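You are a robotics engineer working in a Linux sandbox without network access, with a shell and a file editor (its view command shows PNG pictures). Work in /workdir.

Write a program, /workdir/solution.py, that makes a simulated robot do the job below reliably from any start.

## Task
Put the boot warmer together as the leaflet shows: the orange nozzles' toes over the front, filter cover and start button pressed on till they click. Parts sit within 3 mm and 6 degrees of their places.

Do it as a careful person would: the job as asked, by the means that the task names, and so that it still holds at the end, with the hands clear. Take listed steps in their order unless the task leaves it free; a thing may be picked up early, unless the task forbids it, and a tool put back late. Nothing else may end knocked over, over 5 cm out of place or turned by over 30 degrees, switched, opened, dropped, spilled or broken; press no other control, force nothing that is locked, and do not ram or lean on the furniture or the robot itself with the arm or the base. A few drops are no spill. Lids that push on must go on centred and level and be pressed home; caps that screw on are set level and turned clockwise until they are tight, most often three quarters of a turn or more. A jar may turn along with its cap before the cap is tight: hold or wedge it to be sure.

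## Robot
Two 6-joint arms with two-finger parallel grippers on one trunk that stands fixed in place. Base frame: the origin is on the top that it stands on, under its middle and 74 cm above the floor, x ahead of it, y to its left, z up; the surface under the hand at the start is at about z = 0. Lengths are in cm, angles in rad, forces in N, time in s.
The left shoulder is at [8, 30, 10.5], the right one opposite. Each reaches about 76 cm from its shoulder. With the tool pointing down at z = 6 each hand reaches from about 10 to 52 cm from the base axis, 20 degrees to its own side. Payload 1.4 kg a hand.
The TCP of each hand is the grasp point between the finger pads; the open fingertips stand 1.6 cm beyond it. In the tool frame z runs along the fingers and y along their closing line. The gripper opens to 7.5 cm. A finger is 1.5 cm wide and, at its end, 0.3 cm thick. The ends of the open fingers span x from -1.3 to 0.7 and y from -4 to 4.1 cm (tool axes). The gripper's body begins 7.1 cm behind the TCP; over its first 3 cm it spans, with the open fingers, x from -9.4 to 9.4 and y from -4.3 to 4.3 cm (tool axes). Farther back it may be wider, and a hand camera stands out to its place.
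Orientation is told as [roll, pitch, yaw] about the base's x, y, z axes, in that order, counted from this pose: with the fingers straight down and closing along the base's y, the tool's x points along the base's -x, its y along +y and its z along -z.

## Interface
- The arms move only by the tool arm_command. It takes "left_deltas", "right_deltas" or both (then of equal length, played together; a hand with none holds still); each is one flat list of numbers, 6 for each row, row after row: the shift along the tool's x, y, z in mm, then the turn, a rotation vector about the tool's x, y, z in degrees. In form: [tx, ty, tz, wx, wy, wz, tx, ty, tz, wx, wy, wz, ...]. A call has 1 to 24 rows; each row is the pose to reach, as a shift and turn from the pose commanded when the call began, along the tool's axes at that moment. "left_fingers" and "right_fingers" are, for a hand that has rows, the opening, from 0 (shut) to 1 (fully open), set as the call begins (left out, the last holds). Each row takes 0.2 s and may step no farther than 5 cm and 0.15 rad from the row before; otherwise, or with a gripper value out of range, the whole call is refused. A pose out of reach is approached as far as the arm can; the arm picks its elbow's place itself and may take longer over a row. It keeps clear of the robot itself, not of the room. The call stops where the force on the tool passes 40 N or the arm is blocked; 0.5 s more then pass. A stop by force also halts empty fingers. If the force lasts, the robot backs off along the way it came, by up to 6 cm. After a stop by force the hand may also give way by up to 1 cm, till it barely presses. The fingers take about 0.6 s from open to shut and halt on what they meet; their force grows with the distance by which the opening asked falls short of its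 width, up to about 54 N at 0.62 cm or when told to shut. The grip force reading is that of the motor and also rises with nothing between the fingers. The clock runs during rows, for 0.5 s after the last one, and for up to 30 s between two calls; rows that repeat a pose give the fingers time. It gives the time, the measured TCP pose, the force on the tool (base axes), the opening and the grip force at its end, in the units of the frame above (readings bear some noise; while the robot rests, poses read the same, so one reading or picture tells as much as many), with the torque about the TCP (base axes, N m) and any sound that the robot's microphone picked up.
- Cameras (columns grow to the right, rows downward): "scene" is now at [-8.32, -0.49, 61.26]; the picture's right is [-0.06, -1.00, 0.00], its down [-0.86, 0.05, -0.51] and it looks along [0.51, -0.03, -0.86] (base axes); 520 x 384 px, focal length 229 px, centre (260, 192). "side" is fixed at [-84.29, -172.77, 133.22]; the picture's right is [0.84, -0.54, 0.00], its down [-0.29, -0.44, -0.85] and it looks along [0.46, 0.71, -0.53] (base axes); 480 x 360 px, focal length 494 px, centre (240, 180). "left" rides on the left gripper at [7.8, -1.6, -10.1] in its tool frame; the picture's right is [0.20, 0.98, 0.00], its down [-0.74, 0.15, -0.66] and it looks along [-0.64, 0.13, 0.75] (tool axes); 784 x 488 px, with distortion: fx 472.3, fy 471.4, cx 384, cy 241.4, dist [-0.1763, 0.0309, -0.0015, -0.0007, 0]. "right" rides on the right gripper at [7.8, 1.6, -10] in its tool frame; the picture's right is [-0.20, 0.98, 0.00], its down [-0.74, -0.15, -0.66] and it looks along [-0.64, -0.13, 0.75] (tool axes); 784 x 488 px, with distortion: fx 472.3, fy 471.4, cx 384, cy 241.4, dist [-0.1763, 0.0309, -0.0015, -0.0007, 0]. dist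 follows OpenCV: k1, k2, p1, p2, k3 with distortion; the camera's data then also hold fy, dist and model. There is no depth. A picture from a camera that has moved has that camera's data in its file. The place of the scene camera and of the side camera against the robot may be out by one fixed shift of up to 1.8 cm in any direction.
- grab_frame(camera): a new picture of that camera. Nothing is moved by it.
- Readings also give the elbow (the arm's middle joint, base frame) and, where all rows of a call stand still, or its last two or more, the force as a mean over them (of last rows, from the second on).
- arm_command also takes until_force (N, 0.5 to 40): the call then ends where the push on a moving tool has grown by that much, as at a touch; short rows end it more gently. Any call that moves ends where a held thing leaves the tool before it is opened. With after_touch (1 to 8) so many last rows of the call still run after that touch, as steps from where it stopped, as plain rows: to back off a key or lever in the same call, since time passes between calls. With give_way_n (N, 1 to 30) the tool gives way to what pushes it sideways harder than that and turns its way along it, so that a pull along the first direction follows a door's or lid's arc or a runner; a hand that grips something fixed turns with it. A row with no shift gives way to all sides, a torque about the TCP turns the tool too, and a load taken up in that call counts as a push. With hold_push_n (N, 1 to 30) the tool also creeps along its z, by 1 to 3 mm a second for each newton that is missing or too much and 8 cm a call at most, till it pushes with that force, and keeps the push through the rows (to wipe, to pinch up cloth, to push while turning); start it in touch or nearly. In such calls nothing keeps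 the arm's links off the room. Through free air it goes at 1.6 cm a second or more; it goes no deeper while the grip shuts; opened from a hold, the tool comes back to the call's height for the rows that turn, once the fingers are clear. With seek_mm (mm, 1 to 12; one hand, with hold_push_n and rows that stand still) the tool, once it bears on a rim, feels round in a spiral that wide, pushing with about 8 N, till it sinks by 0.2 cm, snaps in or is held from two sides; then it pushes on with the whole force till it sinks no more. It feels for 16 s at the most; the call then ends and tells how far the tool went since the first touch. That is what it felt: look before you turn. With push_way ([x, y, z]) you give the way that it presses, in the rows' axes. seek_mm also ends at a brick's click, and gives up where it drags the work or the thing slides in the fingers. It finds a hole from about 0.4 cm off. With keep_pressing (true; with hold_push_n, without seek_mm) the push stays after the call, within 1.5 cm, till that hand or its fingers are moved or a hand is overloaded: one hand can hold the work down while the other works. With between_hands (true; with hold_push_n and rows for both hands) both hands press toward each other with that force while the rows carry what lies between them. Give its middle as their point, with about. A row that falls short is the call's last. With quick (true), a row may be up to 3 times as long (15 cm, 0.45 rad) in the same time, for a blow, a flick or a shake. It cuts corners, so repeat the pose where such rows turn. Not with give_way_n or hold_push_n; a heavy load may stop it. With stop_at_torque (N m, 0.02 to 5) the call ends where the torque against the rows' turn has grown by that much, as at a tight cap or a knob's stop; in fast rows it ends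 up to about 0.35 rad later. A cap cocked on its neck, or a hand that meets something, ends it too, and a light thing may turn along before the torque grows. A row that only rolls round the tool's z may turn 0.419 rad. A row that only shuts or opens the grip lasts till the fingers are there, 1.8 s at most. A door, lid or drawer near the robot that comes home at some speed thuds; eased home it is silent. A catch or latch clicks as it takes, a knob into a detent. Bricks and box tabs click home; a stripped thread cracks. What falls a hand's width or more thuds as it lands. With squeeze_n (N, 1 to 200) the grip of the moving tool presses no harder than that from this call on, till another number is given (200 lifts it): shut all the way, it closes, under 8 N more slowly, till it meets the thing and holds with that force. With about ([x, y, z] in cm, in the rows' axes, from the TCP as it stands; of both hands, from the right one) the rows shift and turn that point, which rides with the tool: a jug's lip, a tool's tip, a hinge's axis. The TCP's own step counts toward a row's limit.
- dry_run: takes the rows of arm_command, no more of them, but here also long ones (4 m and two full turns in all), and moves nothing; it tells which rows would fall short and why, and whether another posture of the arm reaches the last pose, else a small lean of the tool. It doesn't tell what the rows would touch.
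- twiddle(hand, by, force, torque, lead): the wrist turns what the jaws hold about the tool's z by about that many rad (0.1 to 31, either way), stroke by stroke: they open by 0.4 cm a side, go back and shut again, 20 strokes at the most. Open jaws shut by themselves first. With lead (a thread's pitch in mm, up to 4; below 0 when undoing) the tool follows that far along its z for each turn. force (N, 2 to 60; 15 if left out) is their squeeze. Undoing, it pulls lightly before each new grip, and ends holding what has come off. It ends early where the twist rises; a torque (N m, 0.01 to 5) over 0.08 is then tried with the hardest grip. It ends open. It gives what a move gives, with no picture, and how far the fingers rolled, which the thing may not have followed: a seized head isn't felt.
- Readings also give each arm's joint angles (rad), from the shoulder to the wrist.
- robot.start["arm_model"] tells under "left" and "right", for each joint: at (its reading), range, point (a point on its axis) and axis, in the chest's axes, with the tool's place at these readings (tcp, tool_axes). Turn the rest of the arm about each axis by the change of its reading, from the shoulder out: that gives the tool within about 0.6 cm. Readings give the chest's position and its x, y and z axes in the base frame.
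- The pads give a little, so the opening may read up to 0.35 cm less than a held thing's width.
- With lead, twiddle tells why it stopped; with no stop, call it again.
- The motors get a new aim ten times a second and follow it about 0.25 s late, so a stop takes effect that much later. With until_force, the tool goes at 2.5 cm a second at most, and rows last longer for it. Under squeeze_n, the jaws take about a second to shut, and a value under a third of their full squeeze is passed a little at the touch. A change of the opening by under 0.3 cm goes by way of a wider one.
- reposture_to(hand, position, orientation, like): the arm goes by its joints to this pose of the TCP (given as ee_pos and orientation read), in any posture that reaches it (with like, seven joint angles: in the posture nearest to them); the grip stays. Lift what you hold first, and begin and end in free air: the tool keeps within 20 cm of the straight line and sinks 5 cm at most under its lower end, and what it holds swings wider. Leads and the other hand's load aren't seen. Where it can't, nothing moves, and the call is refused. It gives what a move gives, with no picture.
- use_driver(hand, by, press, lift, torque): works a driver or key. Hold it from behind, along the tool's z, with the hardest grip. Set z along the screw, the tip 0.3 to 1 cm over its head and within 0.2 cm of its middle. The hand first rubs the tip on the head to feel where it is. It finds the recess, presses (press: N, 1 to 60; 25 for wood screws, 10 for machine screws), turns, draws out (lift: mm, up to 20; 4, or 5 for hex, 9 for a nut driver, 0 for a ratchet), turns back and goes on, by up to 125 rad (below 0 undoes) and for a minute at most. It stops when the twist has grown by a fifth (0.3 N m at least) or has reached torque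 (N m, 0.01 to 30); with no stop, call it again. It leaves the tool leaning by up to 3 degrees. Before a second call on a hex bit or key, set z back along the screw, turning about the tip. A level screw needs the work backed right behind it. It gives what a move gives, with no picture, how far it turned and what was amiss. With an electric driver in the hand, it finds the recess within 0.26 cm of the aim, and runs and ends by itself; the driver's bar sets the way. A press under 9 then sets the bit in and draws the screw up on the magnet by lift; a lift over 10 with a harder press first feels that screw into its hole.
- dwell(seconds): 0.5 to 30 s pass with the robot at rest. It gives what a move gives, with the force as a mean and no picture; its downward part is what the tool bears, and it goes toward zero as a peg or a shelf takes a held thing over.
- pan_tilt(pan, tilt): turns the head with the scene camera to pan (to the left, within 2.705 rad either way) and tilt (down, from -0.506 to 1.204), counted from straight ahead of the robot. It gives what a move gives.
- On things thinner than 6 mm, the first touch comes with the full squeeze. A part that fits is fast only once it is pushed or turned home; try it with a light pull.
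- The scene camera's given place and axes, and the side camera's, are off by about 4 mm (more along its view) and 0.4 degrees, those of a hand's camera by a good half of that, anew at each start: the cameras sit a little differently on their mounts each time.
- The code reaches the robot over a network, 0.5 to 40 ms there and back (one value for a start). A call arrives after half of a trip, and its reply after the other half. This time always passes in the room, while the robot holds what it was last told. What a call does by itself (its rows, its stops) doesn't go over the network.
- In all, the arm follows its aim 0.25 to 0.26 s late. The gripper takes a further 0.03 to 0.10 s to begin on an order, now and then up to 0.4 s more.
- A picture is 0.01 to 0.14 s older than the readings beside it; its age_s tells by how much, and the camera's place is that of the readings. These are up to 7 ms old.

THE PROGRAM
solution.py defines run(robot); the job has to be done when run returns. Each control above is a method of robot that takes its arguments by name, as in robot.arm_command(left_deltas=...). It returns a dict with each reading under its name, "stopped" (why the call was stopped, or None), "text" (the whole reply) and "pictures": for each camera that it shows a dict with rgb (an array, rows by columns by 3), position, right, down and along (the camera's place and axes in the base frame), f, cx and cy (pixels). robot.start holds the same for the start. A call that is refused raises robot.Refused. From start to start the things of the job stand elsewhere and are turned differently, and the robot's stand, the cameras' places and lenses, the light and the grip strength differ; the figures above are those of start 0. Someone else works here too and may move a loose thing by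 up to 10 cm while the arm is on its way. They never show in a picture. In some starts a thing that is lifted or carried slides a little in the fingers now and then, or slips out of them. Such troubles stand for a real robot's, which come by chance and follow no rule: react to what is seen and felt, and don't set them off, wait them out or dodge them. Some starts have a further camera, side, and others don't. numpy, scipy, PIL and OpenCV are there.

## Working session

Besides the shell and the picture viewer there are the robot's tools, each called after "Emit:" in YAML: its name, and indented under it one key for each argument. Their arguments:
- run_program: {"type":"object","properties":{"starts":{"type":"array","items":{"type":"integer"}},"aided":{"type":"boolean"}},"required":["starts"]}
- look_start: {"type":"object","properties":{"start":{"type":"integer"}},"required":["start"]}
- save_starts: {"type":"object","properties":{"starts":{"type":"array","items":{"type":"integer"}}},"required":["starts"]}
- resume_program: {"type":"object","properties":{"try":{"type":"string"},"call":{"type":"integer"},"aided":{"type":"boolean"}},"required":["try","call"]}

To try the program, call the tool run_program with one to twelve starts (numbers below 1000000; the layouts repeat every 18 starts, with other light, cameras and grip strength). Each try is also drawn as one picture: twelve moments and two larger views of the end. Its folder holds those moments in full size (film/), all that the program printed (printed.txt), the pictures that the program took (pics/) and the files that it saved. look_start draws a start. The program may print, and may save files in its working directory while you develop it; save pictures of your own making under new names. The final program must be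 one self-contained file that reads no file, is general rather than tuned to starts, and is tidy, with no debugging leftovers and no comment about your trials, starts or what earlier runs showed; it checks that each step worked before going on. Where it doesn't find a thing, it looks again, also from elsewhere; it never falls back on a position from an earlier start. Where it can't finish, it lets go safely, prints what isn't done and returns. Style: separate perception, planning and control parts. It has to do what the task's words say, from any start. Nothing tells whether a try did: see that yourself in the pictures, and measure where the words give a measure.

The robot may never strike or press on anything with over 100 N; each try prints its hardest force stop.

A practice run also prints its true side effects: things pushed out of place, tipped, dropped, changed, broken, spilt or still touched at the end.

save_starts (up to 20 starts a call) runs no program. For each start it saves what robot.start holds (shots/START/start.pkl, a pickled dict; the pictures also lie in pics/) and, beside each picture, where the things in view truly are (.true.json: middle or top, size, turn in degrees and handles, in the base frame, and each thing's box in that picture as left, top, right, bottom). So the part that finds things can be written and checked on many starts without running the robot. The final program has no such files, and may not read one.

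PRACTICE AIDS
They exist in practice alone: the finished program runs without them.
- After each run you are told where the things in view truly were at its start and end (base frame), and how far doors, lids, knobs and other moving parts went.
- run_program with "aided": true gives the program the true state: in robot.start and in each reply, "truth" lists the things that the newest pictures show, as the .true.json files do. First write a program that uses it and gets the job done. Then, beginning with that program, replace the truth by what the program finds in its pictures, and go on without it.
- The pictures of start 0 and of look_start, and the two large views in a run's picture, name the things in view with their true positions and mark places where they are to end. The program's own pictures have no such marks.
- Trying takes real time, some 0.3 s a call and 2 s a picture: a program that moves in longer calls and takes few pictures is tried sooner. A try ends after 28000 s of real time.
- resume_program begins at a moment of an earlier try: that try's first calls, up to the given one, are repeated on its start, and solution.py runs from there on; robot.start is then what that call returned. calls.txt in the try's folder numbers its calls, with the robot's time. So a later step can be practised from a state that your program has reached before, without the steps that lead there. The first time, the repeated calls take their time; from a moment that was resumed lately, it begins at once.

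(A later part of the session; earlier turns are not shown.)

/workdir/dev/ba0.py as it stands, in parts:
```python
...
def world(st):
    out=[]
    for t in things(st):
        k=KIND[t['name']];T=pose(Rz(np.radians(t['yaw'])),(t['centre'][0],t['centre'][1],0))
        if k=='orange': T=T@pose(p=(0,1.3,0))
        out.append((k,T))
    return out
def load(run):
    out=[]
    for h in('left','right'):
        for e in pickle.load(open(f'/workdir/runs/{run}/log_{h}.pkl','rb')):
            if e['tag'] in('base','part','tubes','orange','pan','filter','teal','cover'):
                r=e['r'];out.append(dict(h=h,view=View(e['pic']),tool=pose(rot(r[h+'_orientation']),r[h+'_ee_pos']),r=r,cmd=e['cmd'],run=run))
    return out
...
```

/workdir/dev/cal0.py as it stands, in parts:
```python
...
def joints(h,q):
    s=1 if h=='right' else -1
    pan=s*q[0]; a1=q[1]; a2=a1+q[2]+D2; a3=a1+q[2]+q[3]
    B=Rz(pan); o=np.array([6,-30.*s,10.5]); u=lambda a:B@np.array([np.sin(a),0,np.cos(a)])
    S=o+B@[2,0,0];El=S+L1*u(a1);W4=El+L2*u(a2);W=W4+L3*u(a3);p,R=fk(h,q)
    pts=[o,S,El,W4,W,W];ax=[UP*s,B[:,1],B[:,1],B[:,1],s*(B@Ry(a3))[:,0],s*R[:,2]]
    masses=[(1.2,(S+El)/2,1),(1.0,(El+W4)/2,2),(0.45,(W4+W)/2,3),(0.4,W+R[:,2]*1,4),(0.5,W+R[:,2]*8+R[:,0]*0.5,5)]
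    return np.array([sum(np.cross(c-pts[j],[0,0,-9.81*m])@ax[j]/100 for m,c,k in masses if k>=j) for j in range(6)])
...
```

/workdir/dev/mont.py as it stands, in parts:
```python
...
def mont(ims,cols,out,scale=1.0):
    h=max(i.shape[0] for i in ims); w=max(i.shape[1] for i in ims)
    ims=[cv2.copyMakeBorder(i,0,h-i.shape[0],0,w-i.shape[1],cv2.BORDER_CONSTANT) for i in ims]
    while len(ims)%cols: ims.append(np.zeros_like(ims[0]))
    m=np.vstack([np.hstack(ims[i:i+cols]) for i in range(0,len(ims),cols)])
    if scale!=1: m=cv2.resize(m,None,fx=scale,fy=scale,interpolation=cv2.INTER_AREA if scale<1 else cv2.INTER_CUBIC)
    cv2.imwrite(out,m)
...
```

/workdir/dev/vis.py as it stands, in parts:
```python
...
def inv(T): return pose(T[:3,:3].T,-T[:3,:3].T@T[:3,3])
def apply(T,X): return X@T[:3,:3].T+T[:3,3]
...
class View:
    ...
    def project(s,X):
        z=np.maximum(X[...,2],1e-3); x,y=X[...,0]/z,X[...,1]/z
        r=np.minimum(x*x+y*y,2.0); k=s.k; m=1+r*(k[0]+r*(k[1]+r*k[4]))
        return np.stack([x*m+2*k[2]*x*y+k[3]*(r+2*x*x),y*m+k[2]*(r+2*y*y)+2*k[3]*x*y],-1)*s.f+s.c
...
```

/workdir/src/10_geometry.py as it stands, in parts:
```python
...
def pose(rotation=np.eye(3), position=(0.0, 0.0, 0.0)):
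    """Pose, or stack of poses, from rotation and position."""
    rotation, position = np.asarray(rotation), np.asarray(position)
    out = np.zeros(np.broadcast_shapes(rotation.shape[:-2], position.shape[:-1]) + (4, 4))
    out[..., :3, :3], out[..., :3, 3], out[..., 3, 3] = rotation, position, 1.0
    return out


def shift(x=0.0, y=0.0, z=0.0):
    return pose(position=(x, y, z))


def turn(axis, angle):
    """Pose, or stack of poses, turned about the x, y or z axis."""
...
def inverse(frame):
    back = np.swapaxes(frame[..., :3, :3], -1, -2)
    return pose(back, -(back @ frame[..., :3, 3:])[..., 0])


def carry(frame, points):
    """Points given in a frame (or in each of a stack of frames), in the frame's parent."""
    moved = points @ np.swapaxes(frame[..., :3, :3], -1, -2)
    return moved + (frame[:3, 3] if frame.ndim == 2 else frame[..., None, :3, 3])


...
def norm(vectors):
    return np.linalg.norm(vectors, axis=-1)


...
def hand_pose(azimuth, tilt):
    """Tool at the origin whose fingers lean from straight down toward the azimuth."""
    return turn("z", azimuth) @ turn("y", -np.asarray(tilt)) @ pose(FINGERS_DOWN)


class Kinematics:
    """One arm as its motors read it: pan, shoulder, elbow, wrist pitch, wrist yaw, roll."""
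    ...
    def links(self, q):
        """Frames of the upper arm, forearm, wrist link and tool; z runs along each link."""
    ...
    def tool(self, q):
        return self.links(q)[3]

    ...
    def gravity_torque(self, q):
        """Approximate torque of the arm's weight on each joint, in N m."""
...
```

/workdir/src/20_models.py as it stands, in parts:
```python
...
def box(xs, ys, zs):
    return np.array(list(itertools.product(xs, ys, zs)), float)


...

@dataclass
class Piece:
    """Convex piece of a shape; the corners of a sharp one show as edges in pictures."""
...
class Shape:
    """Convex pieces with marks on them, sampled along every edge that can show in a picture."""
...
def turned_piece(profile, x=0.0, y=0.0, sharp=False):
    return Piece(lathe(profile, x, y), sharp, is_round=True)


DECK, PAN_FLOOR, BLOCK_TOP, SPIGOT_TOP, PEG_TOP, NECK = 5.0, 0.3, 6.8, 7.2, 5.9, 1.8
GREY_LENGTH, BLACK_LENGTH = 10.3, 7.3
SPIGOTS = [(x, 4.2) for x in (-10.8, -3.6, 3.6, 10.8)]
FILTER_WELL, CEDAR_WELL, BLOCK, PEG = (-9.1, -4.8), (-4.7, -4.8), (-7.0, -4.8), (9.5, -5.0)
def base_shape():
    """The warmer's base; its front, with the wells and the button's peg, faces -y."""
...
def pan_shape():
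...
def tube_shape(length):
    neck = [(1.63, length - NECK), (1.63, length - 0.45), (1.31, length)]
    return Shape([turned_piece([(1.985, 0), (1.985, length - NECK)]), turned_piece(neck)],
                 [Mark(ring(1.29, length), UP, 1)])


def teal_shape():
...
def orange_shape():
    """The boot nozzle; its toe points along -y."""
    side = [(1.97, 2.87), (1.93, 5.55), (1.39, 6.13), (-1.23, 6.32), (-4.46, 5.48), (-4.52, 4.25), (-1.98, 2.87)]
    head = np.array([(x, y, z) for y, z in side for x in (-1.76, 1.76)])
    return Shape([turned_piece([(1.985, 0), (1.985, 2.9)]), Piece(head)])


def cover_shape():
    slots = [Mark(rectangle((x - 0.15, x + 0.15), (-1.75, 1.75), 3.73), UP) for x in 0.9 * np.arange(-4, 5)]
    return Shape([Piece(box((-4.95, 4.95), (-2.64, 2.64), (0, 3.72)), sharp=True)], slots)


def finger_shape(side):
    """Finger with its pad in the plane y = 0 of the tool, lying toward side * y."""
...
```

```bash
cd /workdir; cat dev/cal0.py; cat dev/cal1.py; cat dev/ex.py; cat truth.py; cat dev/mont.py; cat dev/ba0.py; ls shots/0 shots/0/pics
```

```text
from ba0 import *
from scipy.optimize import least_squares
g,W,C=pickle.load(open('ba1.pkl','rb'))
E=load('005_start7')+load('006_start7')
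for e,(c,r) in zip(E,C): e['cam'],e['rel']=c,r
def joints(h,q):
    s=1 if h=='right' else -1
    pan=s*q[0]; a1=q[1]; a2=a1+q[2]+D2; a3=a1+q[2]+q[3]
    B=Rz(pan); o=np.array([6,-30.*s,10.5]); u=lambda a:B@np.array([np.sin(a),0,np.cos(a)])
    S=o+B@[2,0,0];El=S+L1*u(a1);W4=El+L2*u(a2);W=W4+L3*u(a3);p,R=fk(h,q)
    pts=[o,S,El,W4,W,W];ax=[UP*s,B[:,1],B[:,1],B[:,1],s*(B@Ry(a3))[:,0],s*R[:,2]]
    masses=[(1.2,(S+El)/2,1),(1.0,(El+W4)/2,2),(0.45,(W4+W)/2,3),(0.4,W+R[:,2]*1,4),(0.5,W+R[:,2]*8+R[:,0]*0.5,5)]
    return np.array([sum(np.cross(c-pts[j],[0,0,-9.81*m])@ax[j]/100 for m,c,k in masses if k>=j) for j in range(6)])
for h in('left','right'):
    F=[e for e in E if e['h']==h];rel=F[0]['rel']
    for e in F:
        e['q']=ik(h,e['tool'][:3,3],e['tool'][:3,:3]);e['tau']=joints(h,e['q']);e['dq']=ik(h,*e['cmd'])-e['q']
    def res(x,use):
        out=[]
        for e in F:
            q=e['q']+x[:6]+use[0]*x[12:18]*e['tau']+use[1]*x[18:24]*e['dq']
            p,R=fk(h,q);T=twist(x[24:30]*use[2],np.array([6,30 if h=='left' else -30,0]))@pose(R,p)@twist(x[6:12],inv(rel)[:3,3])
            M=e['cam']@rel
            out+=[*(M[:3,3]-T[:3,3]),*(logR(M[:3,:3]@T[:3,:3].T)*20)]
        return np.r_[out,x[:6]*.1,x[6:9]*.1,x[9:12]*10,x[12:18]*.1,x[18:24]*.01,x[24:27]*.1,x[27:]*3]
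    for use in((0,0,0),(1,0,0),(1,1,0),(1,0,1)):
        r=least_squares(res,np.zeros(30),args=(use,));x=r.x;R=r.fun[:6*len(F)].reshape(-1,6)
        print(h,use,'rms',np.round(R.std(0)*[1,1,1,57.3/20,57.3/20,57.3/20],2),'off',np.round(np.degrees(x[:6]),1),'cam',np.round(x[6:9],2),np.round(np.degrees(x[9:12]),1),*([np.round(np.degrees(x[12:18]),2)] if use[0] else []),*([np.round(x[18:24],2)] if use[1] else []),*([np.round(x[24:27],2),np.round(np.degrees(x[27:]),1)] if use[2] else []))
    r=least_squares(res,np.zeros(30),args=((1,0,0),));x=r.x
    for e in F[:14]:
        M=e['cam']@rel@inv(twist(x[6:12],inv(rel)[:3,3]))
        print(np.round(np.degrees(ik(h,M[:3,3],M[:3,:3])-e['q']),1),np.round(np.degrees(e['q'])).astype(int),np.round(e['tau'][1:],1))
exec(open('cal0.py').read().split("for h in('left','right'):")[0])
S=shapes(g);bodies=[(S[k],T) for k,T in W]
for h in('left','right'):
    F=[e for e in E if e['h']==h];rel=F[0]['rel'];prev=None
    for e in F:
        e['q']=ik(h,e['tool'][:3,3],e['tool'][:3,:3]);e['tau']=joints(h,e['q']);e['dq']=ik(h,*e['cmd'])-e['q']
        e['mv']=np.zeros(6) if prev is None else np.tanh((e['q']-prev)/0.02);prev=e['q']
        v,cam=e['view'],e['cam'];B,I=visible(v,cam,bodies,finger_masks(cam@rel,7.5));X,D,sg=gather(bodies,B,I);u,n,L=image(v,cam,X,D)
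        o,w=measure(v,u,n,sg,1.2);J=jac(v,cam,X,n,e['tool'][:3,3]);w=w*np.minimum(L,8)/8
        e['cov']=np.linalg.inv(J.T@(J*w[:,None]))*2**2+np.diag([.03]*3+[.0008]*3)**2;e['L']=np.linalg.inv(np.linalg.cholesky(e['cov']))
    def res(x,use,raw=False):
        out=[]
        for e in F:
            q=e['q']+x[:6]+use[0]*x[12:18]*e['tau']+use[1]*x[18:24]*e['mv']
            p,R=fk(h,q);T=twist(x[24:30]*use[2],np.array([6,30 if h=='left' else -30,0]))@pose(R,p)@twist(x[6:12],inv(rel)[:3,3])
            M=e['cam']@rel;d=np.r_[M[:3,3]-T[:3,3],logR(M[:3,:3]@T[:3,:3].T)]
            out+=list(d if raw else e['L']@d)
        return np.array(out) if raw else np.r_[out,x[:6]/.07,x[6:9]/.3,x[9:12]/.005,x[12:18]/[.001,.005,.005,.02,.02,.02],x[18:24]/.01,x[24:27]/2,x[27:]/.02]
    for use in((0,0,1),(1,0,1),(1,1,1)):
        r=least_squares(res,np.zeros(30),args=(use,));x=r.x;R=res(x,use,True).reshape(-1,6)*[1,1,1,57.3,57.3,57.3]
        print(h,use,round(r.cost*2/len(F)/6,2),'rms',np.round(R.std(0),2),'off',np.round(np.degrees(x[:6]),1),'cam',np.round(x[6:9],2),np.round(np.degrees(x[9:12]),1),*([np.round(np.degrees(x[12:18]),2)] if use[0] else []),*([np.round(np.degrees(x[18:24]),2)] if use[1] else []),*([np.round(x[24:27],2),np.round(np.degrees(x[27:]),1)] if use[2] else []))
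    if h=='right':
        for e,d in zip(F,R): print(np.round(d,2),np.round(np.sqrt(np.diag(e['cov']))*[1,1,1,57.3,57.3,57.3],2))
from kin import *
import pickle
class Arm:
    def __init__(s,robot,h):
        s.robot,s.h=robot,h; s.r=robot.start; s.log=[]
        s.p,s.R=s.meas()
    def meas(s): return np.array(s.r[s.h+'_ee_pos']),rot(s.r[s.h+'_orientation'])
    def rows(s,poses,**kw):
        for i in range(0,len(poses),24):
            d=[]
            for p,R in poses[i:i+24]:
                d+=list(s.R.T@(p-s.p)*10)+list(np.degrees(logR(s.R.T@R)))
            s.r=s.robot.arm_command(**{s.h+'_deltas':[float(x) for x in d]},**kw)
            s.p,s.R=p,R
            s.report()
    def report(s):
        p,R=s.meas(); r=s.r
        qc=ik(s.h,s.p,s.R)
        ex={k:v for k,v in r.items() if not k.startswith(('left_','right_','chest','head','left joints','right joints')) and k not in('text','pictures','truth','time','stopped')}
        print(f"{r['time']:.1f} cmd",np.round(s.p,2),'err',np.round(p-s.p,2),np.round(np.degrees(logR(R@s.R.T)),1),'dq',np.round(q6(r[s.h+'_joint angles'])-qc,3),'F',r[s.h+'_wrist_force'],r[s.h+'_opening'],r['stopped'] or '',ex or '')
    def goto(s,p,R,step=2.5,hold=1,**kw):
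        p=np.array(p,float)
        a=ik(s.h,s.p,s.R); b=ik(s.h,p,R)
        if margin(b)<0.02: print('UNREACH',p,b); return False
        n=1
        while True:
            P=[fk(s.h,a+(b-a)*t) for t in np.linspace(0,1,n+1)]
            if all(np.linalg.norm(x[0]-y[0])<step and np.linalg.norm(logR(x[1].T@y[1]))<0.12 for x,y in zip(P,P[1:])): break
            n+=1
        s.rows(P[1:]+[P[-1]]*hold,**kw); return True
    def line(s,p,R=None,step=1.0,hold=1,**kw):
        p=np.array(p,float); R=s.R if R is None else R
        w=logR(R@s.R.T)
        n=max(1,int(np.ceil(np.linalg.norm(p-s.p)/step)),int(np.ceil(np.linalg.norm(w)/0.1)))
        s.rows([(s.p+(p-s.p)*t,rv(w*t)@s.R) for t in np.linspace(0,1,n+1)[1:]]+[(p,R)]*hold,**kw)
    def grip(s,o,n=4,**kw):
        s.rows([(s.p,s.R)]*n,**{s.h+'_fingers':o},**kw)
    def pic(s,tag='',cam=None):
        r=s.robot.grab_frame(camera=cam or s.h)
        s.log.append(dict(tag=tag,pic=r['pictures'][cam or s.h],r={k:v for k,v in s.r.items() if k!='pictures'},cmd=(s.p,s.R),truth=r.get('truth')))
        pickle.dump(s.log,open(f'log_{s.h}.pkl','wb'))
        return r
    def aim(s,p,tilt,yaw=None,roll=0):
        if yaw is None: yaw=np.degrees(np.arctan2(p[1]-(30 if s.h=='left' else -30),p[0]-6))
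        return Rz(np.radians(yaw))@Ry(-np.radians(tilt))@R0@Rz(np.radians(roll))
    def at(s,p,tilt,yaw=None,roll=0,**kw): return s.goto(p,s.aim(p,tilt,yaw,roll),**kw)
import json,glob,pickle,numpy as np
def things(s):
    out=[]
    for f in sorted(glob.glob(f'/workdir/shots/{s}/pics/*.true.json')):
        for t in json.load(open(f))['things']:
            if not any(t['name']==o['name'] and t['centre']==o['centre'] for o in out): out.append(t)
    return out
if __name__=='__main__':
    for s in range(18):
        T=things(s); d=pickle.load(open(f'shots/{s}/start.pkl','rb'))
        print(s,len(T),list(d['pictures']),d['pictures']['scene']['position'],d['pictures']['scene']['f'],d['head pan, tilt'],d['left_ee_pos'],d['right_ee_pos'],d['chest position'])
        print('   ',' '.join(f"{''.join(w[0] for w in t['name'].split())}({t['centre'][0]:.0f},{t['centre'][1]:.0f}"+(f",{t['yaw']:.0f}" if t['size'][0]!=t['size'][1] else '')+")" for t in sorted(T,key=lambda t:t['name'])), set(t['foot_top_z'][0] for t in T))
import sys,cv2,numpy as np
def mont(ims,cols,out,scale=1.0):
    h=max(i.shape[0] for i in ims); w=max(i.shape[1] for i in ims)
    ims=[cv2.copyMakeBorder(i,0,h-i.shape[0],0,w-i.shape[1],cv2.BORDER_CONSTANT) for i in ims]
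    while len(ims)%cols: ims.append(np.zeros_like(ims[0]))
    m=np.vstack([np.hstack(ims[i:i+cols]) for i in range(0,len(ims),cols)])
    if scale!=1: m=cv2.resize(m,None,fx=scale,fy=scale,interpolation=cv2.INTER_AREA if scale<1 else cv2.INTER_CUBIC)
    cv2.imwrite(out,m)
if __name__=='__main__':
    out,cols,scale=sys.argv[1],int(sys.argv[2]),float(sys.argv[3])
    ims=[]
    for f in sys.argv[4:]:
        i=cv2.imread(f)
        if 'left' in f or 'right' in f: i=i[::-1,::-1].copy()
        cv2.putText(i,f.split('/')[-1][:-4],(4,16),0,0.5,(0,255,255),1); ims.append(i)
    mont(ims,cols,out,scale)
import pickle,sys,time
sys.path.insert(0,'/workdir')
from vis import *
from truth import things
from mont import mont
def world(st):
    out=[]
    for t in things(st):
        k=KIND[t['name']];T=pose(Rz(np.radians(t['yaw'])),(t['centre'][0],t['centre'][1],0))
        if k=='orange': T=T@pose(p=(0,1.3,0))
        out.append((k,T))
    return out
def load(run):
    out=[]
    for h in('left','right'):
        for e in pickle.load(open(f'/workdir/runs/{run}/log_{h}.pkl','rb')):
            if e['tag'] in('base','part','tubes','orange','pan','filter','teal','cover'):
                r=e['r'];out.append(dict(h=h,view=View(e['pic']),tool=pose(rot(r[h+'_orientation']),r[h+'_ee_pos']),r=r,cmd=e['cmd'],run=run))
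    return out
def fitcam(e,bodies,rng):
    v=e['view'];cam=v.T.copy();rel=inv(v.T)@e['tool'];c=e['tool'][:3,3]
    cov=np.diag([.5]*3+[.045]*3)**2
    B,I=visible(v,cam,bodies,finger_masks(cam@rel,7.5));X,D,sg=gather(bodies,B,I)
    cam=inv(twist(search(v,cam,X,D,cov,c,rng),c))@cam
    for sigma in(4,3,2,2,1.5,1.5):
        B,I=visible(v,cam,bodies,finger_masks(cam@rel,7.5));X,D,sg=gather(bodies,B,I);u,n,L=image(v,cam,X,D)
        o,w=measure(v,u,n,sg,sigma);J=jac(v,cam,X,n,c);w=w*np.minimum(L,8)/8
        cam=inv(twist(np.linalg.solve(J.T@(J*w[:,None])+np.linalg.inv(cov),J.T@(w*o)),c))@cam
    e['cam']=cam;e['rel']=rel
    return (w*(abs(o)<1.5)).sum()/(np.minimum(L,8)/8).sum()
if __name__=='__main__':
    S=shapes(G);W=world(7);bodies=[(S[k],T) for k,T in W];rng=np.random.default_rng(0)
    E=load('005_start7')+load('006_start7');out=[]
    for i,e in enumerate(E):
        t=time.time();sc=fitcam(e,bodies,rng);T=e['cam']@e['rel'];e['view'].maps={}
        print(i,e['h'][0],f'{sc:.2f}',np.round(T[:3,3]-e['tool'][:3,3],1),np.round(np.degrees(logR(T[:3,:3]@e['tool'][:3,:3].T)),1),end=' | ' if i%2==0 else '\n')
    print(time.time()-t)
    pickle.dump([(e['cam'],e['rel']) for e in E],open('cams0.pkl','wb'))
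    mont([draw(E[i]['view'],E[i]['cam'],bodies,finger_masks(E[i]['cam']@E[i]['rel'],7.5)) for i in(2,23,28,38)],2,'/workdir/v/a.png',0.55)
shots/0:
pics
start.pkl

shots/0/pics:
000_left.json
000_left.png
000_left.true.json
000_right.json
000_right.png
000_right.true.json
000_scene.json
000_scene.png
000_scene.true.json
000_side.json
000_side.png
000_side.true.json
```

View /workdir/start0/pics/000_scene.png

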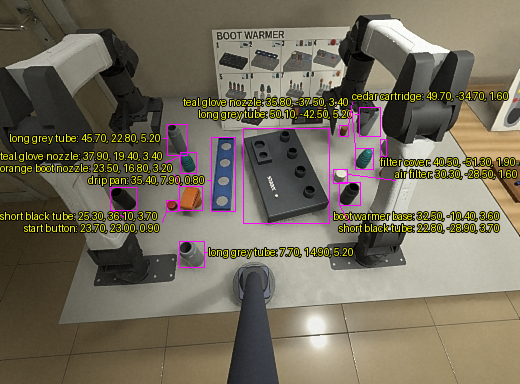

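View /workdir/start0/pics/000_side.png

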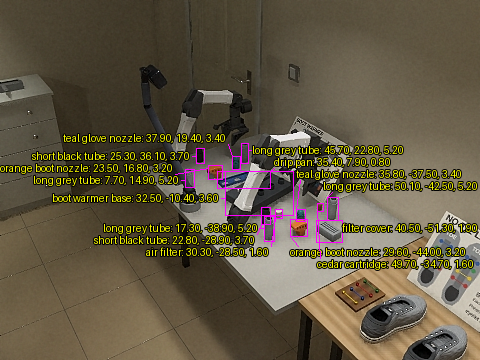

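```bash
cd /workdir; python3 - <<'E'
import cv2,pickle,sys
sys.path.insert(0,'dev')
from mont import mont
ims=[]
for s in range(18):
    d=pickle.load(open(f'shots/{s}/start.pkl','rb'))
    im=d['pictures']['scene']['rgb'][:230,40:480,::-1].copy()
    cv2.putText(im,str(s),(4,16),0,0.6,(0,255,255),2)
    ims.append(im)
mont(ims,3,'v/a.png',1.0)
E
cat shots/0/pics/000_scene.true.json | head -c 1200; ls runs; python3 -c "
import pickle
d=pickle.load(open('/workdir/shots/0/start.pkl','rb'))
print(d.keys()); print({k:(v if k!='rgb' else v.shape) for k,v in d['pictures']['scene'].items()}); print({k:(v if k!='rgb' else v.shape) for k,v in d['pictures']['left'].items()}); print(d['arm_model'])"
```

```text
{"time_s": 0.0, "things": [{"name": "boot warmer base", "centre": [32.5, -10.4, 3.6], "size": [30.0, 18.0, 7.2], "yaw": -169.0, "tilt": 0, "foot_top_z": [0.0, 7.2], "box": [243, 128, 329, 223]}, {"name": "drip pan", "centre": [35.4, 7.9, 0.8], "size": [28.0, 5.6, 1.6], "yaw": -3.0, "tilt": 0, "foot_top_z": [0.0, 1.6], "box": [211, 137, 235, 211]}, {"name": "long grey tube", "centre": [45.7, 22.8, 5.2], "size": [4.0, 4.0, 10.3], "yaw": 136.0, "tilt": 0, "foot_top_z": [0.0, 10.3], "box": [167, 124, 187, 155]}, {"name": "long grey tube", "centre": [7.7, 14.9, 5.2], "size": [4.0, 4.0, 10.3], "yaw": -146.0, "tilt": 0, "foot_top_z": [0.0, 10.3], "box": [179, 241, 204, 267]}, {"name": "long grey tube", "centre": [17.3, -38.9, 5.2], "size": [4.0, 4.0, 10.3], "yaw": 23.0, "tilt": 0, "foot_top_z": [0.0, 10.3]}, {"name": "long grey tube", "centre": [50.1, -42.5, 5.2], "size": [4.0, 4.0, 10.3], "yaw": -57.0, "tilt": 0, "foot_top_z": [0.0, 10.3], "box": [359, 107, 380, 136]}, {"name": "short black tube", "centre": [25.3, 36.1, 3.7], "size": [4.0, 4.0, 7.3], "yaw": -178.0, "tilt": 0, "foot_top_z":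 [0.0, 7.3], "box": [110, 187, 136, 210]}, {"name": "orange boot nozzle", "centre": [23.5, 16.8, 3.2002_start7
003_start7
004_start7
005_start7
006_start7
007_start7
dict_keys(['stopped', 'text', 'time', 'left_ee_pos', 'left_orientation', 'left_wrist_force', 'left_torque', 'left_opening', 'left_grip_force', 'left_joint angles', 'left_elbow', 'right_ee_pos', 'right_orientation', 'right_wrist_force', 'right_torque', 'right_opening', 'right_grip_force', 'right_joint angles', 'right_elbow', 'chest position', 'chest axes', 'head pan, tilt', 'pictures', 'arm_model'])
{'position': array([-8.32, -0.49, 61.26]), 'right': array([-0.0636, -0.998 ,  0.    ]), 'down': array([-0.8599,  0.0548, -0.5075]), 'along': array([ 0.5065, -0.0323, -0.8616]), 'f': 228.9, 'cx': 260.0, 'cy': 192.0, 'age_s': 0.041, 'rgb': (384, 520, 3)}
{'position': array([32.05, 28.14, 21.51]), 'right': array([-2.048e-01,  9.788e-01,  8.000e-04]), 'down': array([0.7533, 0.1571, 0.6387]), 'along': array([ 0.6251,  0.1314, -0.7695]), 'f': 472.3, 'cx': 384.0, 'cy': 241.4, 'fy': 471.4, 'dist': array([-0.1763,  0.0309, -0.0015, -0.0007,  0.    ]), 'model': 'radial', 'age_s': 0.031, 'rgb': (488, 784, 3)}
{'left': {'at': [0.00681, 0.44785, 0.0, 1.32942, 1.38684, 1.56451, 0.00785], 'range': [[-2.58309, 3.01942], [-1.53589, 2.05949], [0.0, 0.0], [0.03491, 3.05433], [-1.53589, 1.53589], [0.03491, 3.10669], [-2.05949, 2.05949]], 'point': [[6.0, 30.0, -4.09], [8.0, 29.98, 0.0], [8.0, 29.98, 0.0], [19.43, 29.91, 23.8], [44.64, 29.73, 24.65], [48.42, 29.71, 17.17], [44.39, 29.72, 13.73]], 'axis': [[0.0, 0.0, -1.0], [0.0068, 1.0, 0.0], [0.0, 0.0, 0.0], [0.0068, 1.0, 0.0], [0.0068, 1.0, 0.0], [0.9997, -0.0068, -0.0225], [0.0225, 0.0061, 0.9997]], 'slides': [False, False, False, False, False, False, False], 'tcp': [39.7, 29.63, 0.73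], 'tool_axes': [[-0.9997, -0.001, 0.0225], [-0.0011, 1.0, -0.0061], [-0.0225, -0.0061, -0.9997]]}, 'right': {'at': [0.00593, 0.46234, 0.0, 1.2816, 1.42297, 1.56451, 0.00803], 'range': [[-2.58309, 3.01942], [-1.53589, 2.05949], [0.0, 0.0], [0.03491, 3.05433], [-1.53589, 1.53589], [0.03491, 3.10669], [-2.05949, 2.05949]], 'point': [[6.0, -30.0, -4.09], [8.0, -29.99, 0.0], [8.0, -29.99, 0.0], [19.78, -29.91, 23.63], [44.94, -29.76, 25.32], [48.71, -29.74, 17.82], [44.67, -29.75, 14.39]], 'axis': [[0.0, 0.0, 1.0], [-0.006, 1.0, 0.0], [0.0, 0.0, 0.0], [-0.006, 1.0, 0.0], [-0.006, 1.0, 0.0], [-0.9997, -0.006, 0.0253], [-0.0253, 0.0062, -0.9997]], 'slides': [False, False, False, False, False, False, False], 'tcp': [39.94, -29.66, 1.41], 'tool_axes': [[-0.9997, 0.0021, 0.0254], [0.0022, 1.0, 0.0061], [-0.0253, 0.0062, -0.9997]]}}
```

View /workdir/v/a.png

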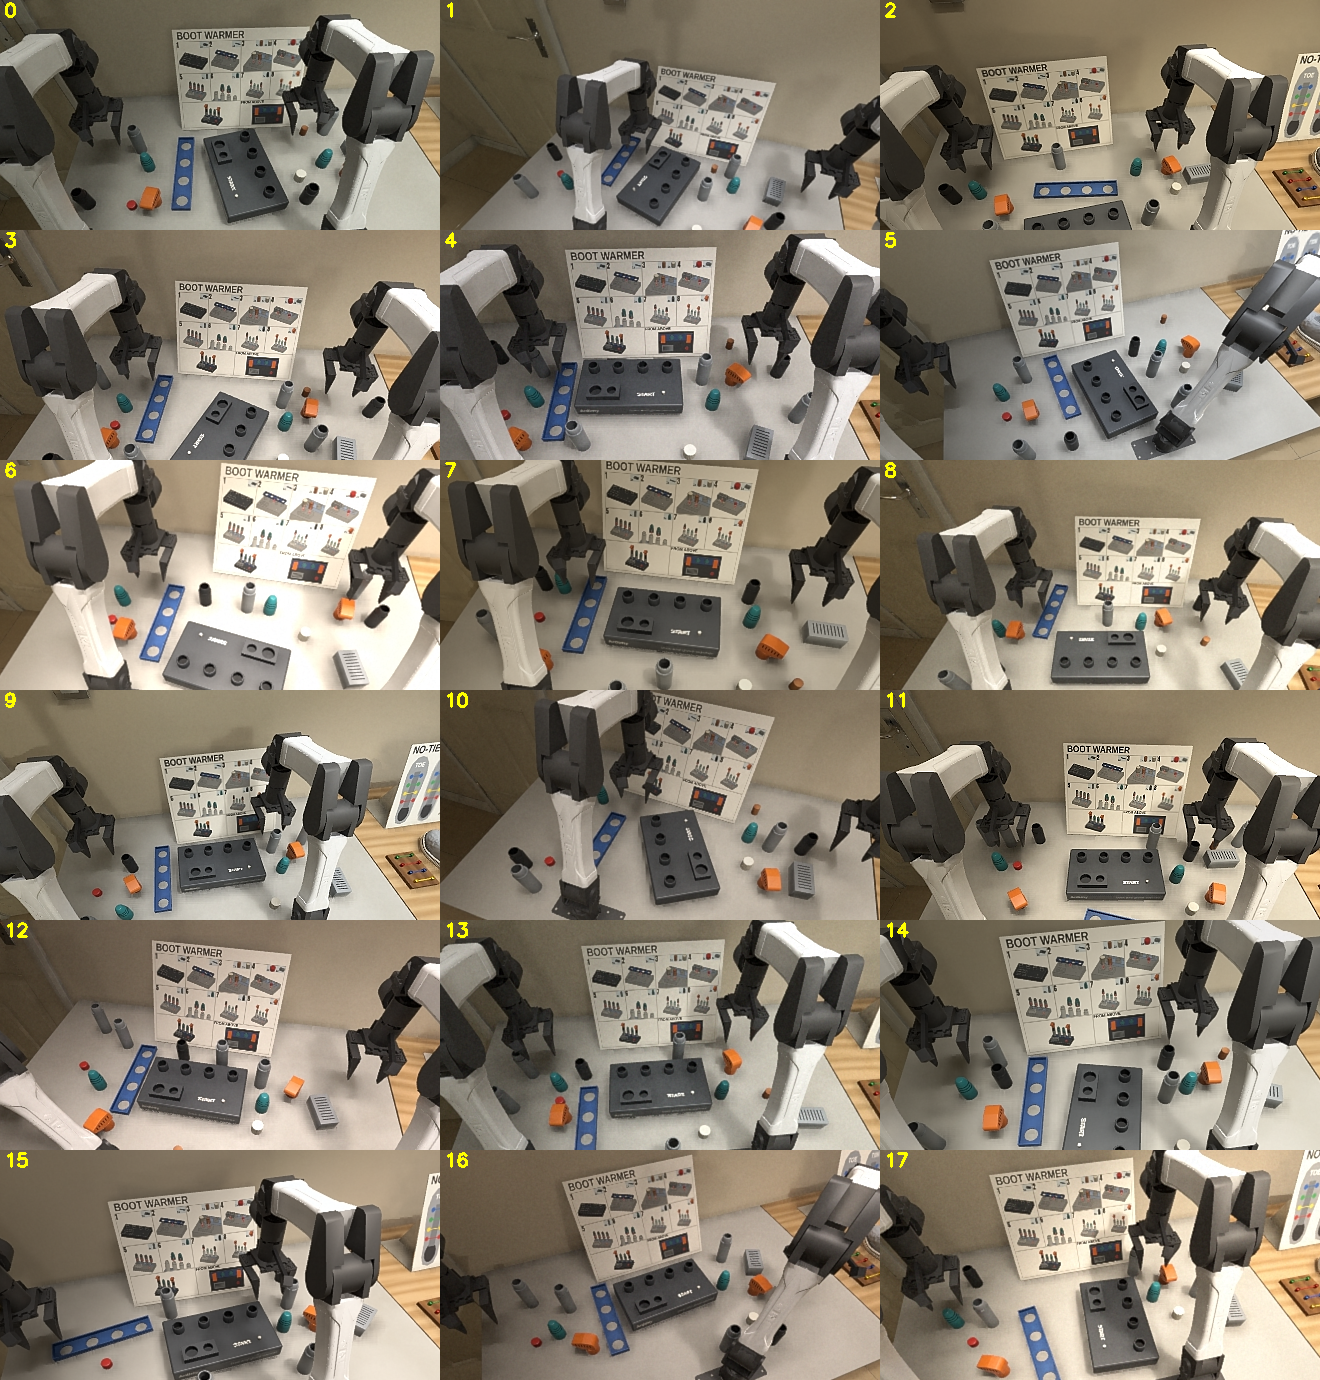

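```bash
cd /workdir/dev; cat > leaf.py <<'E'
from ba0 import *
from scipy.optimize import least_squares
SC=pickle.load(open('scenecams.pkl','rb'))
print(type(SC), type(SC[0]))
C={4:[(165,19),(316,17),(312,128),(178,130)],8:[(235,57),(359,57),(343,146),(240,145)],12:[(192,20),(333,34),(310,138),(195,122)],5:[(149,30),(278,13),(284,106),(180,126)],2:[(136,68),(267,57),(272,145),(159,159)],3:[(215,51),(347,57),(337,150),(218,144)]}
V={s:View(pickle.load(open(f'../shots/{s}/start.pkl','rb'))['pictures']['scene']) for s in range(18)}
def corners(g,p):
    W,H,lean=g
    X=np.array([(H*np.sin(lean),W/2,H*np.cos(lean)),(H*np.sin(lean),-W/2,H*np.cos(lean)),(0,-W/2,0),(0,W/2,0)])
    return apply(pose(Rz(p[2]),(p[0],p[1],0)),X)
def res(x):
    return np.concatenate([(V[s].project(apply(inv(SC[s]),corners(x[:3],x[3+3*i:6+3*i])))-C[s]).ravel() for i,s in enumerate(C)])
r=least_squares(res,np.r_[40,30,.3,np.tile([50,0,0],len(C))])
print(r.x[:2],np.degrees(r.x[2]),np.round(r.x[3:].reshape(-1,3)*[1,1,57.3],1),r.fun.std())
for s in C: print(s,[np.round(T[:2,3],1) for k,T in world(s) if k=='base'])
ims=[]
for s in range(18):
    d=pickle.load(open(f'../shots/{s}/start.pkl','rb'))
    if 'side' in d['pictures']: ims.append(cv2.resize(d['pictures']['side']['rgb'][60:300,130:450,::-1],None,fx=1.4,fy=1.4))
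mont(ims[:6],3,'../v/a.png')
E
python3 leaf.py
```

```text
<class 'dict'> <class 'numpy.ndarray'>
[43.45322447 30.68577953] 35.06913597038144 [[ 53.7   3.2  -0.9]
 [ 54.5  -4.7   6.2]
 [ 55.1  15.3  -1.1]
 [ 55.  -14.6  -3.7]
 [ 53.7   6.7   1.2]
 [ 54.7   0.7   2.8]] 1.0938313830088562
4 [array([40. ,  7.3])]
8 [array([27.8,  5.1])]
12 [array([35. , 16.4])]
5 [array([ 28. , -20.6])]
2 [array([16.3,  1.2])]
3 [array([26.1,  3.2])]
```

View /workdir/v/a.png

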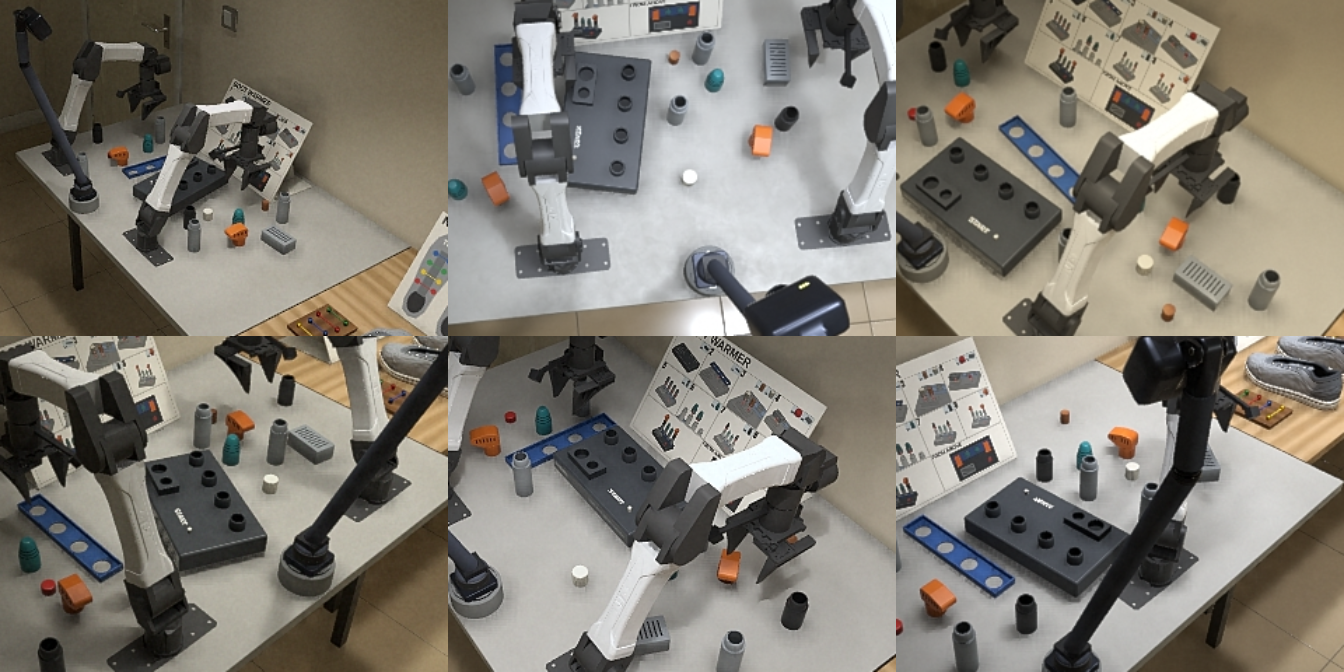

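```bash
cd /workdir; python3 - <<'E'
s=open('src/20_models.py').read()
s=s[:s.index('@dataclass\nclass Kind:')]
s+='''def leaflet_shape():
    """The leaflet's board, which leans back from its foot toward +x."""
    board = carry(turn("y", 35 * DEG), box((0, 0.2), (-21.7, 21.7), (0, 30.7)))
    return Shape([Piece(board)], gap=0.6)


@dataclass
class Grip:
    """Way to hold a thing, in its frame: the pads close across the azimuth, on one of the anchors."""
    azimuth: float
    width: float
    anchors: list
    depth: float = 0.0  # how far beyond the TCP the anchor lies

    def poses(self, tilts):
        return np.array([shift(*anchor) @ hand_pose(self.azimuth, tilt) @ shift(z=-self.depth)
                         for anchor in self.anchors for tilt in tilts])


@dataclass(eq=False)
class Kind:
    """A kind of thing.

    symmetry: turns about z that leave it the same (0 for any turn).
    colour: its red/green and blue/green log ratios and its brightness, against the table.
    """
    name: str
    shape: Shape
    count: int
    symmetry: int
    colour: tuple
    grips: list = field(default_factory=list)
    reversible: bool = False  # the same upside down

    def turns(self, step=15 * DEG):
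        """The poses, relative to its own, in which it looks the same."""
        count = self.symmetry or round(2 * np.pi / step)
        return turn("z", np.arange(count) * 2 * np.pi / count)


def round_grip(radius, heights, depth=0.0):
    return [Grip(0.0, 2 * radius, [(0, 0, z) for z in heights], depth)]


def plug_shape(radius, height):
    return Shape([turned_piece([(radius, 0), (radius, height)], sharp=True)], gap=0.2)


BASE = Kind("base", base_shape(), 1, 1, (-0.04, 0.06, -0.71))
LEAFLET = Kind("leaflet", leaflet_shape(), 1, 1, (0.03, -0.05, -0.05))
PAN = Kind("drip pan", pan_shape(), 1, 2, (-0.27, 0.40, -0.58), [Grip(0.0, 5.6, [(0, 0, 0.95)], 1.0)])
CEDAR = Kind("cedar cartridge", plug_shape(1.19, 3.07), 1, 0, (0.31, -0.28, -0.72),
             round_grip(1.19, (2.6, 1.6), 1.0), reversible=True)
FILTER = Kind("air filter", plug_shape(1.57, 3.09), 1, 0, (0.0, 0.0, 0.2),
              round_grip(1.57, (2.6, 1.6), 1.0), reversible=True)
BUTTON = Kind("start button", Shape([turned_piece([(1.37, 0), (1.37, 1.43), (1.17, 1.63)])], gap=0.2), 1, 0,
              (0.97, -0.07, -0.88), round_grip(1.37, (0.95,), 1.0))
COVER = Kind("filter cover", cover_shape(), 1, 2, (-0.03, 0.04, -0.25), [Grip(0.0, 5.28, [(0, 0, 2.3)])])
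GREY = Kind("grey tube", tube_shape(GREY_LENGTH), 4, 0, (-0.03, 0.02, -0.68), round_grip(1.985, (6.3, 4.5)))
BLACK = Kind("black tube", tube_shape(BLACK_LENGTH), 2, 0, (0.0, -0.01, -1.44), round_grip(1.985, (3.5,)))
TEAL = Kind("teal nozzle", teal_shape(), 2, 0, (-0.61, 0.05, -0.92), round_grip(1.98, (2.2,)))
ORANGE = Kind("orange nozzle", orange_shape(), 2, 1, (0.5, -0.5, -0.48),
              [Grip(side * np.pi / 2, 3.52, [(0, -0.3, 4.9)], 0.5) for side in (1, -1)]
              + [Grip(azimuth, 6.47, [(0, -1.27, 4.9)], 0.3) for azimuth in (0, np.pi)])
KINDS = [BASE, LEAFLET, PAN, ORANGE, TEAL, BUTTON, CEDAR, COVER, FILTER, GREY, BLACK]


@dataclass(eq=False)
class Slot:
    """Place of a part: its seat in the frame of what carries it (another slot's part, else the base)."""
    kind: Kind
    seat: np.ndarray
    depth: float  # how far the part sinks once it has met its counterpart
    below: "Slot" = None
    clicks: bool = False
    part: "Body" = None


def leaflet_steps():
    """The leaflet's steps after the first, each with the slots that it fills in any order."""
    tubes = [Slot(GREY, shift(x, y, DECK + PAN_FLOOR), SPIGOT_TOP - DECK - PAN_FLOOR) for x, y in SPIGOTS]
    on_grey, on_black = shift(z=GREY_LENGTH - NECK), shift(z=BLACK_LENGTH - NECK)
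    risers = [Slot(BLACK, on_grey, NECK, below) for below in (tubes[0], tubes[3])]
    return [[Slot(PAN, shift(0, SPIGOTS[0][1], DECK), SPIGOT_TOP - DECK)],
            [Slot(kind, shift(*well, DECK), BLOCK_TOP - DECK) for kind, well in ((CEDAR, CEDAR_WELL), (FILTER, FILTER_WELL))],
            [Slot(BUTTON, shift(*PEG, DECK), PEG_TOP - DECK, clicks=True),
             Slot(COVER, shift(*BLOCK, DECK), FILTER.shape.high[2], clicks=True)],
            tubes,
            [Slot(TEAL, on_grey, NECK, below) for below in tubes[1:3]],
            risers,
            [Slot(ORANGE, on_black, NECK, below) for below in risers]]


def balls_along(start, end, radius):
    """Rows of (x, y, z, radius) that cover a rod."""
    count = int(np.ceil(norm(np.subtract(end, start)) / (0.8 * radius))) + 1
    return np.c_[np.linspace(start, end, count), np.full(count, radius)]


FINGERS = {side: finger_shape(side) for side in (1, -1)}
FULL_OPENING = 7.5
LINK_BALLS = [
    np.vstack([balls_along((0, 0, 0), (0, 0, 19), 4.4), balls_along((0, 0, 20), (0, 0, 26.4), 5.6)]),
    np.vstack([balls_along((-5, 0, 1), (-3, 0, 13), 4.4), balls_along((-3, 0, 13), (0, 0, 25.2), 4.4)]),
    balls_along((-2, 0, 3.5), (2, 0, 3.5), 4.2),
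    np.vstack([balls_along((-4.4, 0, -17), (-4.4, 0, -10.2), 3.5)]
              + [balls_along((x, -3.4, -8.6), (x, 3.4, -8.6), 1.8) for x in (-8.0, -5.4, -2.8, -0.2)]
              + [balls_along((1, 0, -10.5), (6, 0, -11), 1.7)])]
CAMERA_RADIUS = 2.3
POLE_BALLS = np.vstack([[(0, 0, 0, 7.0)], balls_along((0, 0, 5), (-2, 0, 12), 4.2),
                        balls_along((-2, 0, 12), (-12, 0, 42), 2.8), balls_along((-12, 0, 42), (-12, 0, 55), 2.8)])
'''
open('src/20_models.py','w').write(s)
E
cat > build.py <<'E'
import glob,sys
final='final' in sys.argv
out=''
for f in sorted(glob.glob('/workdir/src/*.py')):
    out+=''.join(l for l in open(f) if not(final and l.rstrip().endswith('#dbg')))
open('/workdir/dev/sol.py','w').write(out)
if len(sys.argv)>1: open('/workdir/solution.py','w').write(out)
E
cat > dev/dbg.py <<'E'
E
python3 build.py; cd dev; cat > t_rob.py <<'E'
import sol,pickle,cv2,numpy as np
from sol import *
from mont import mont
import vis
src=open('cal0.py').read(); ns={}
exec("from vis import *\n"+src[src.index('def joints'):src.index("for h in('left','right'):")],ns)
d=pickle.load(open('../shots/0/start.pkl','rb'))
rng=np.random.default_rng(0)
for h in('left','right'):
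    K=Kinematics(d['arm_model'][h],np.array(d['chest position']))
    for i in range(3):
        q=rng.uniform([-1,0,1,0,.7,-1],[1,1,2,1.5,2.4,1]); print(np.round(K.gravity_torque(q),2),np.round(ns['joints'](h,q),2), np.abs(K.joints(K.tool(q))-q).max().round(6))
ims=[]
for s,c in((0,'side'),(1,'side'),(2,'side'),(3,'side'),(4,'side'),(5,'side')):
    d=pickle.load(open(f'../shots/{s}/start.pkl','rb'))
    if c not in d['pictures']: c='scene'
    v=vis.View(d['pictures'][c]); im=cv2.resize(((v.rgb[...,::-1]/255)**.6*255).astype('uint8'),None,fx=2,fy=2,interpolation=cv2.INTER_CUBIC)
    B=[POLE_BALLS]
    for h in('left','right'):
        K=Kinematics(d['arm_model'][h],np.array(d['chest position'])); q=np.array(d[h+'_joint angles'])[K.JOINTS]
        for T,b in zip(K.links(q),LINK_BALLS): B.append(np.c_[carry(T,b[:,:3]),b[:,3]])
        B.append([[*d['pictures'][h]['position'],CAMERA_RADIUS]])
    B=np.vstack(B); X=carry(inverse(v.T),B[:,:3]); u=v.project(X); m=np.zeros(im.shape[:2],'uint8')
    for p,z,r in zip(u,X[:,2],B[:,3]): cv2.circle(m,tuple((p*2+.5).astype(int)),int(2*r*v.f[0]/z),255,-1)
    im[cv2.morphologyEx(m,cv2.MORPH_GRADIENT,np.ones((2,2)))>0]=(0,0,255)
    ims.append(im[40:640,180:860])
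mont(ims,2,'../v/a.png')
E
python3 t_rob.py
```

```text
[0.   7.22 5.2  1.16 0.05 0.  ] [ 0.    7.22  5.19  1.17  0.05 -0.02] 0.0
[ 0.    8.57  3.51 -0.61 -0.18  0.  ] [ 0.    8.58  3.48 -0.61 -0.2  -0.  ] 0.0
[ 0.    5.91  5.65  1.06 -0.11  0.  ] [ 0.    5.87  5.61  1.04 -0.11  0.  ] 0.0
[ 0.    8.65  5.54  1.23 -0.01  0.  ] [ 0.    8.65  5.51  1.23 -0.01 -0.01] 0.0
[ 0.    5.91  3.07 -0.8  -0.09  0.  ] [ 0.    5.89  3.03 -0.82 -0.09  0.01] 0.0
[ 0.    7.93  5.05  0.64 -0.01  0.  ] [ 0.    7.9   5.01  0.62 -0.02  0.01] 0.0
```

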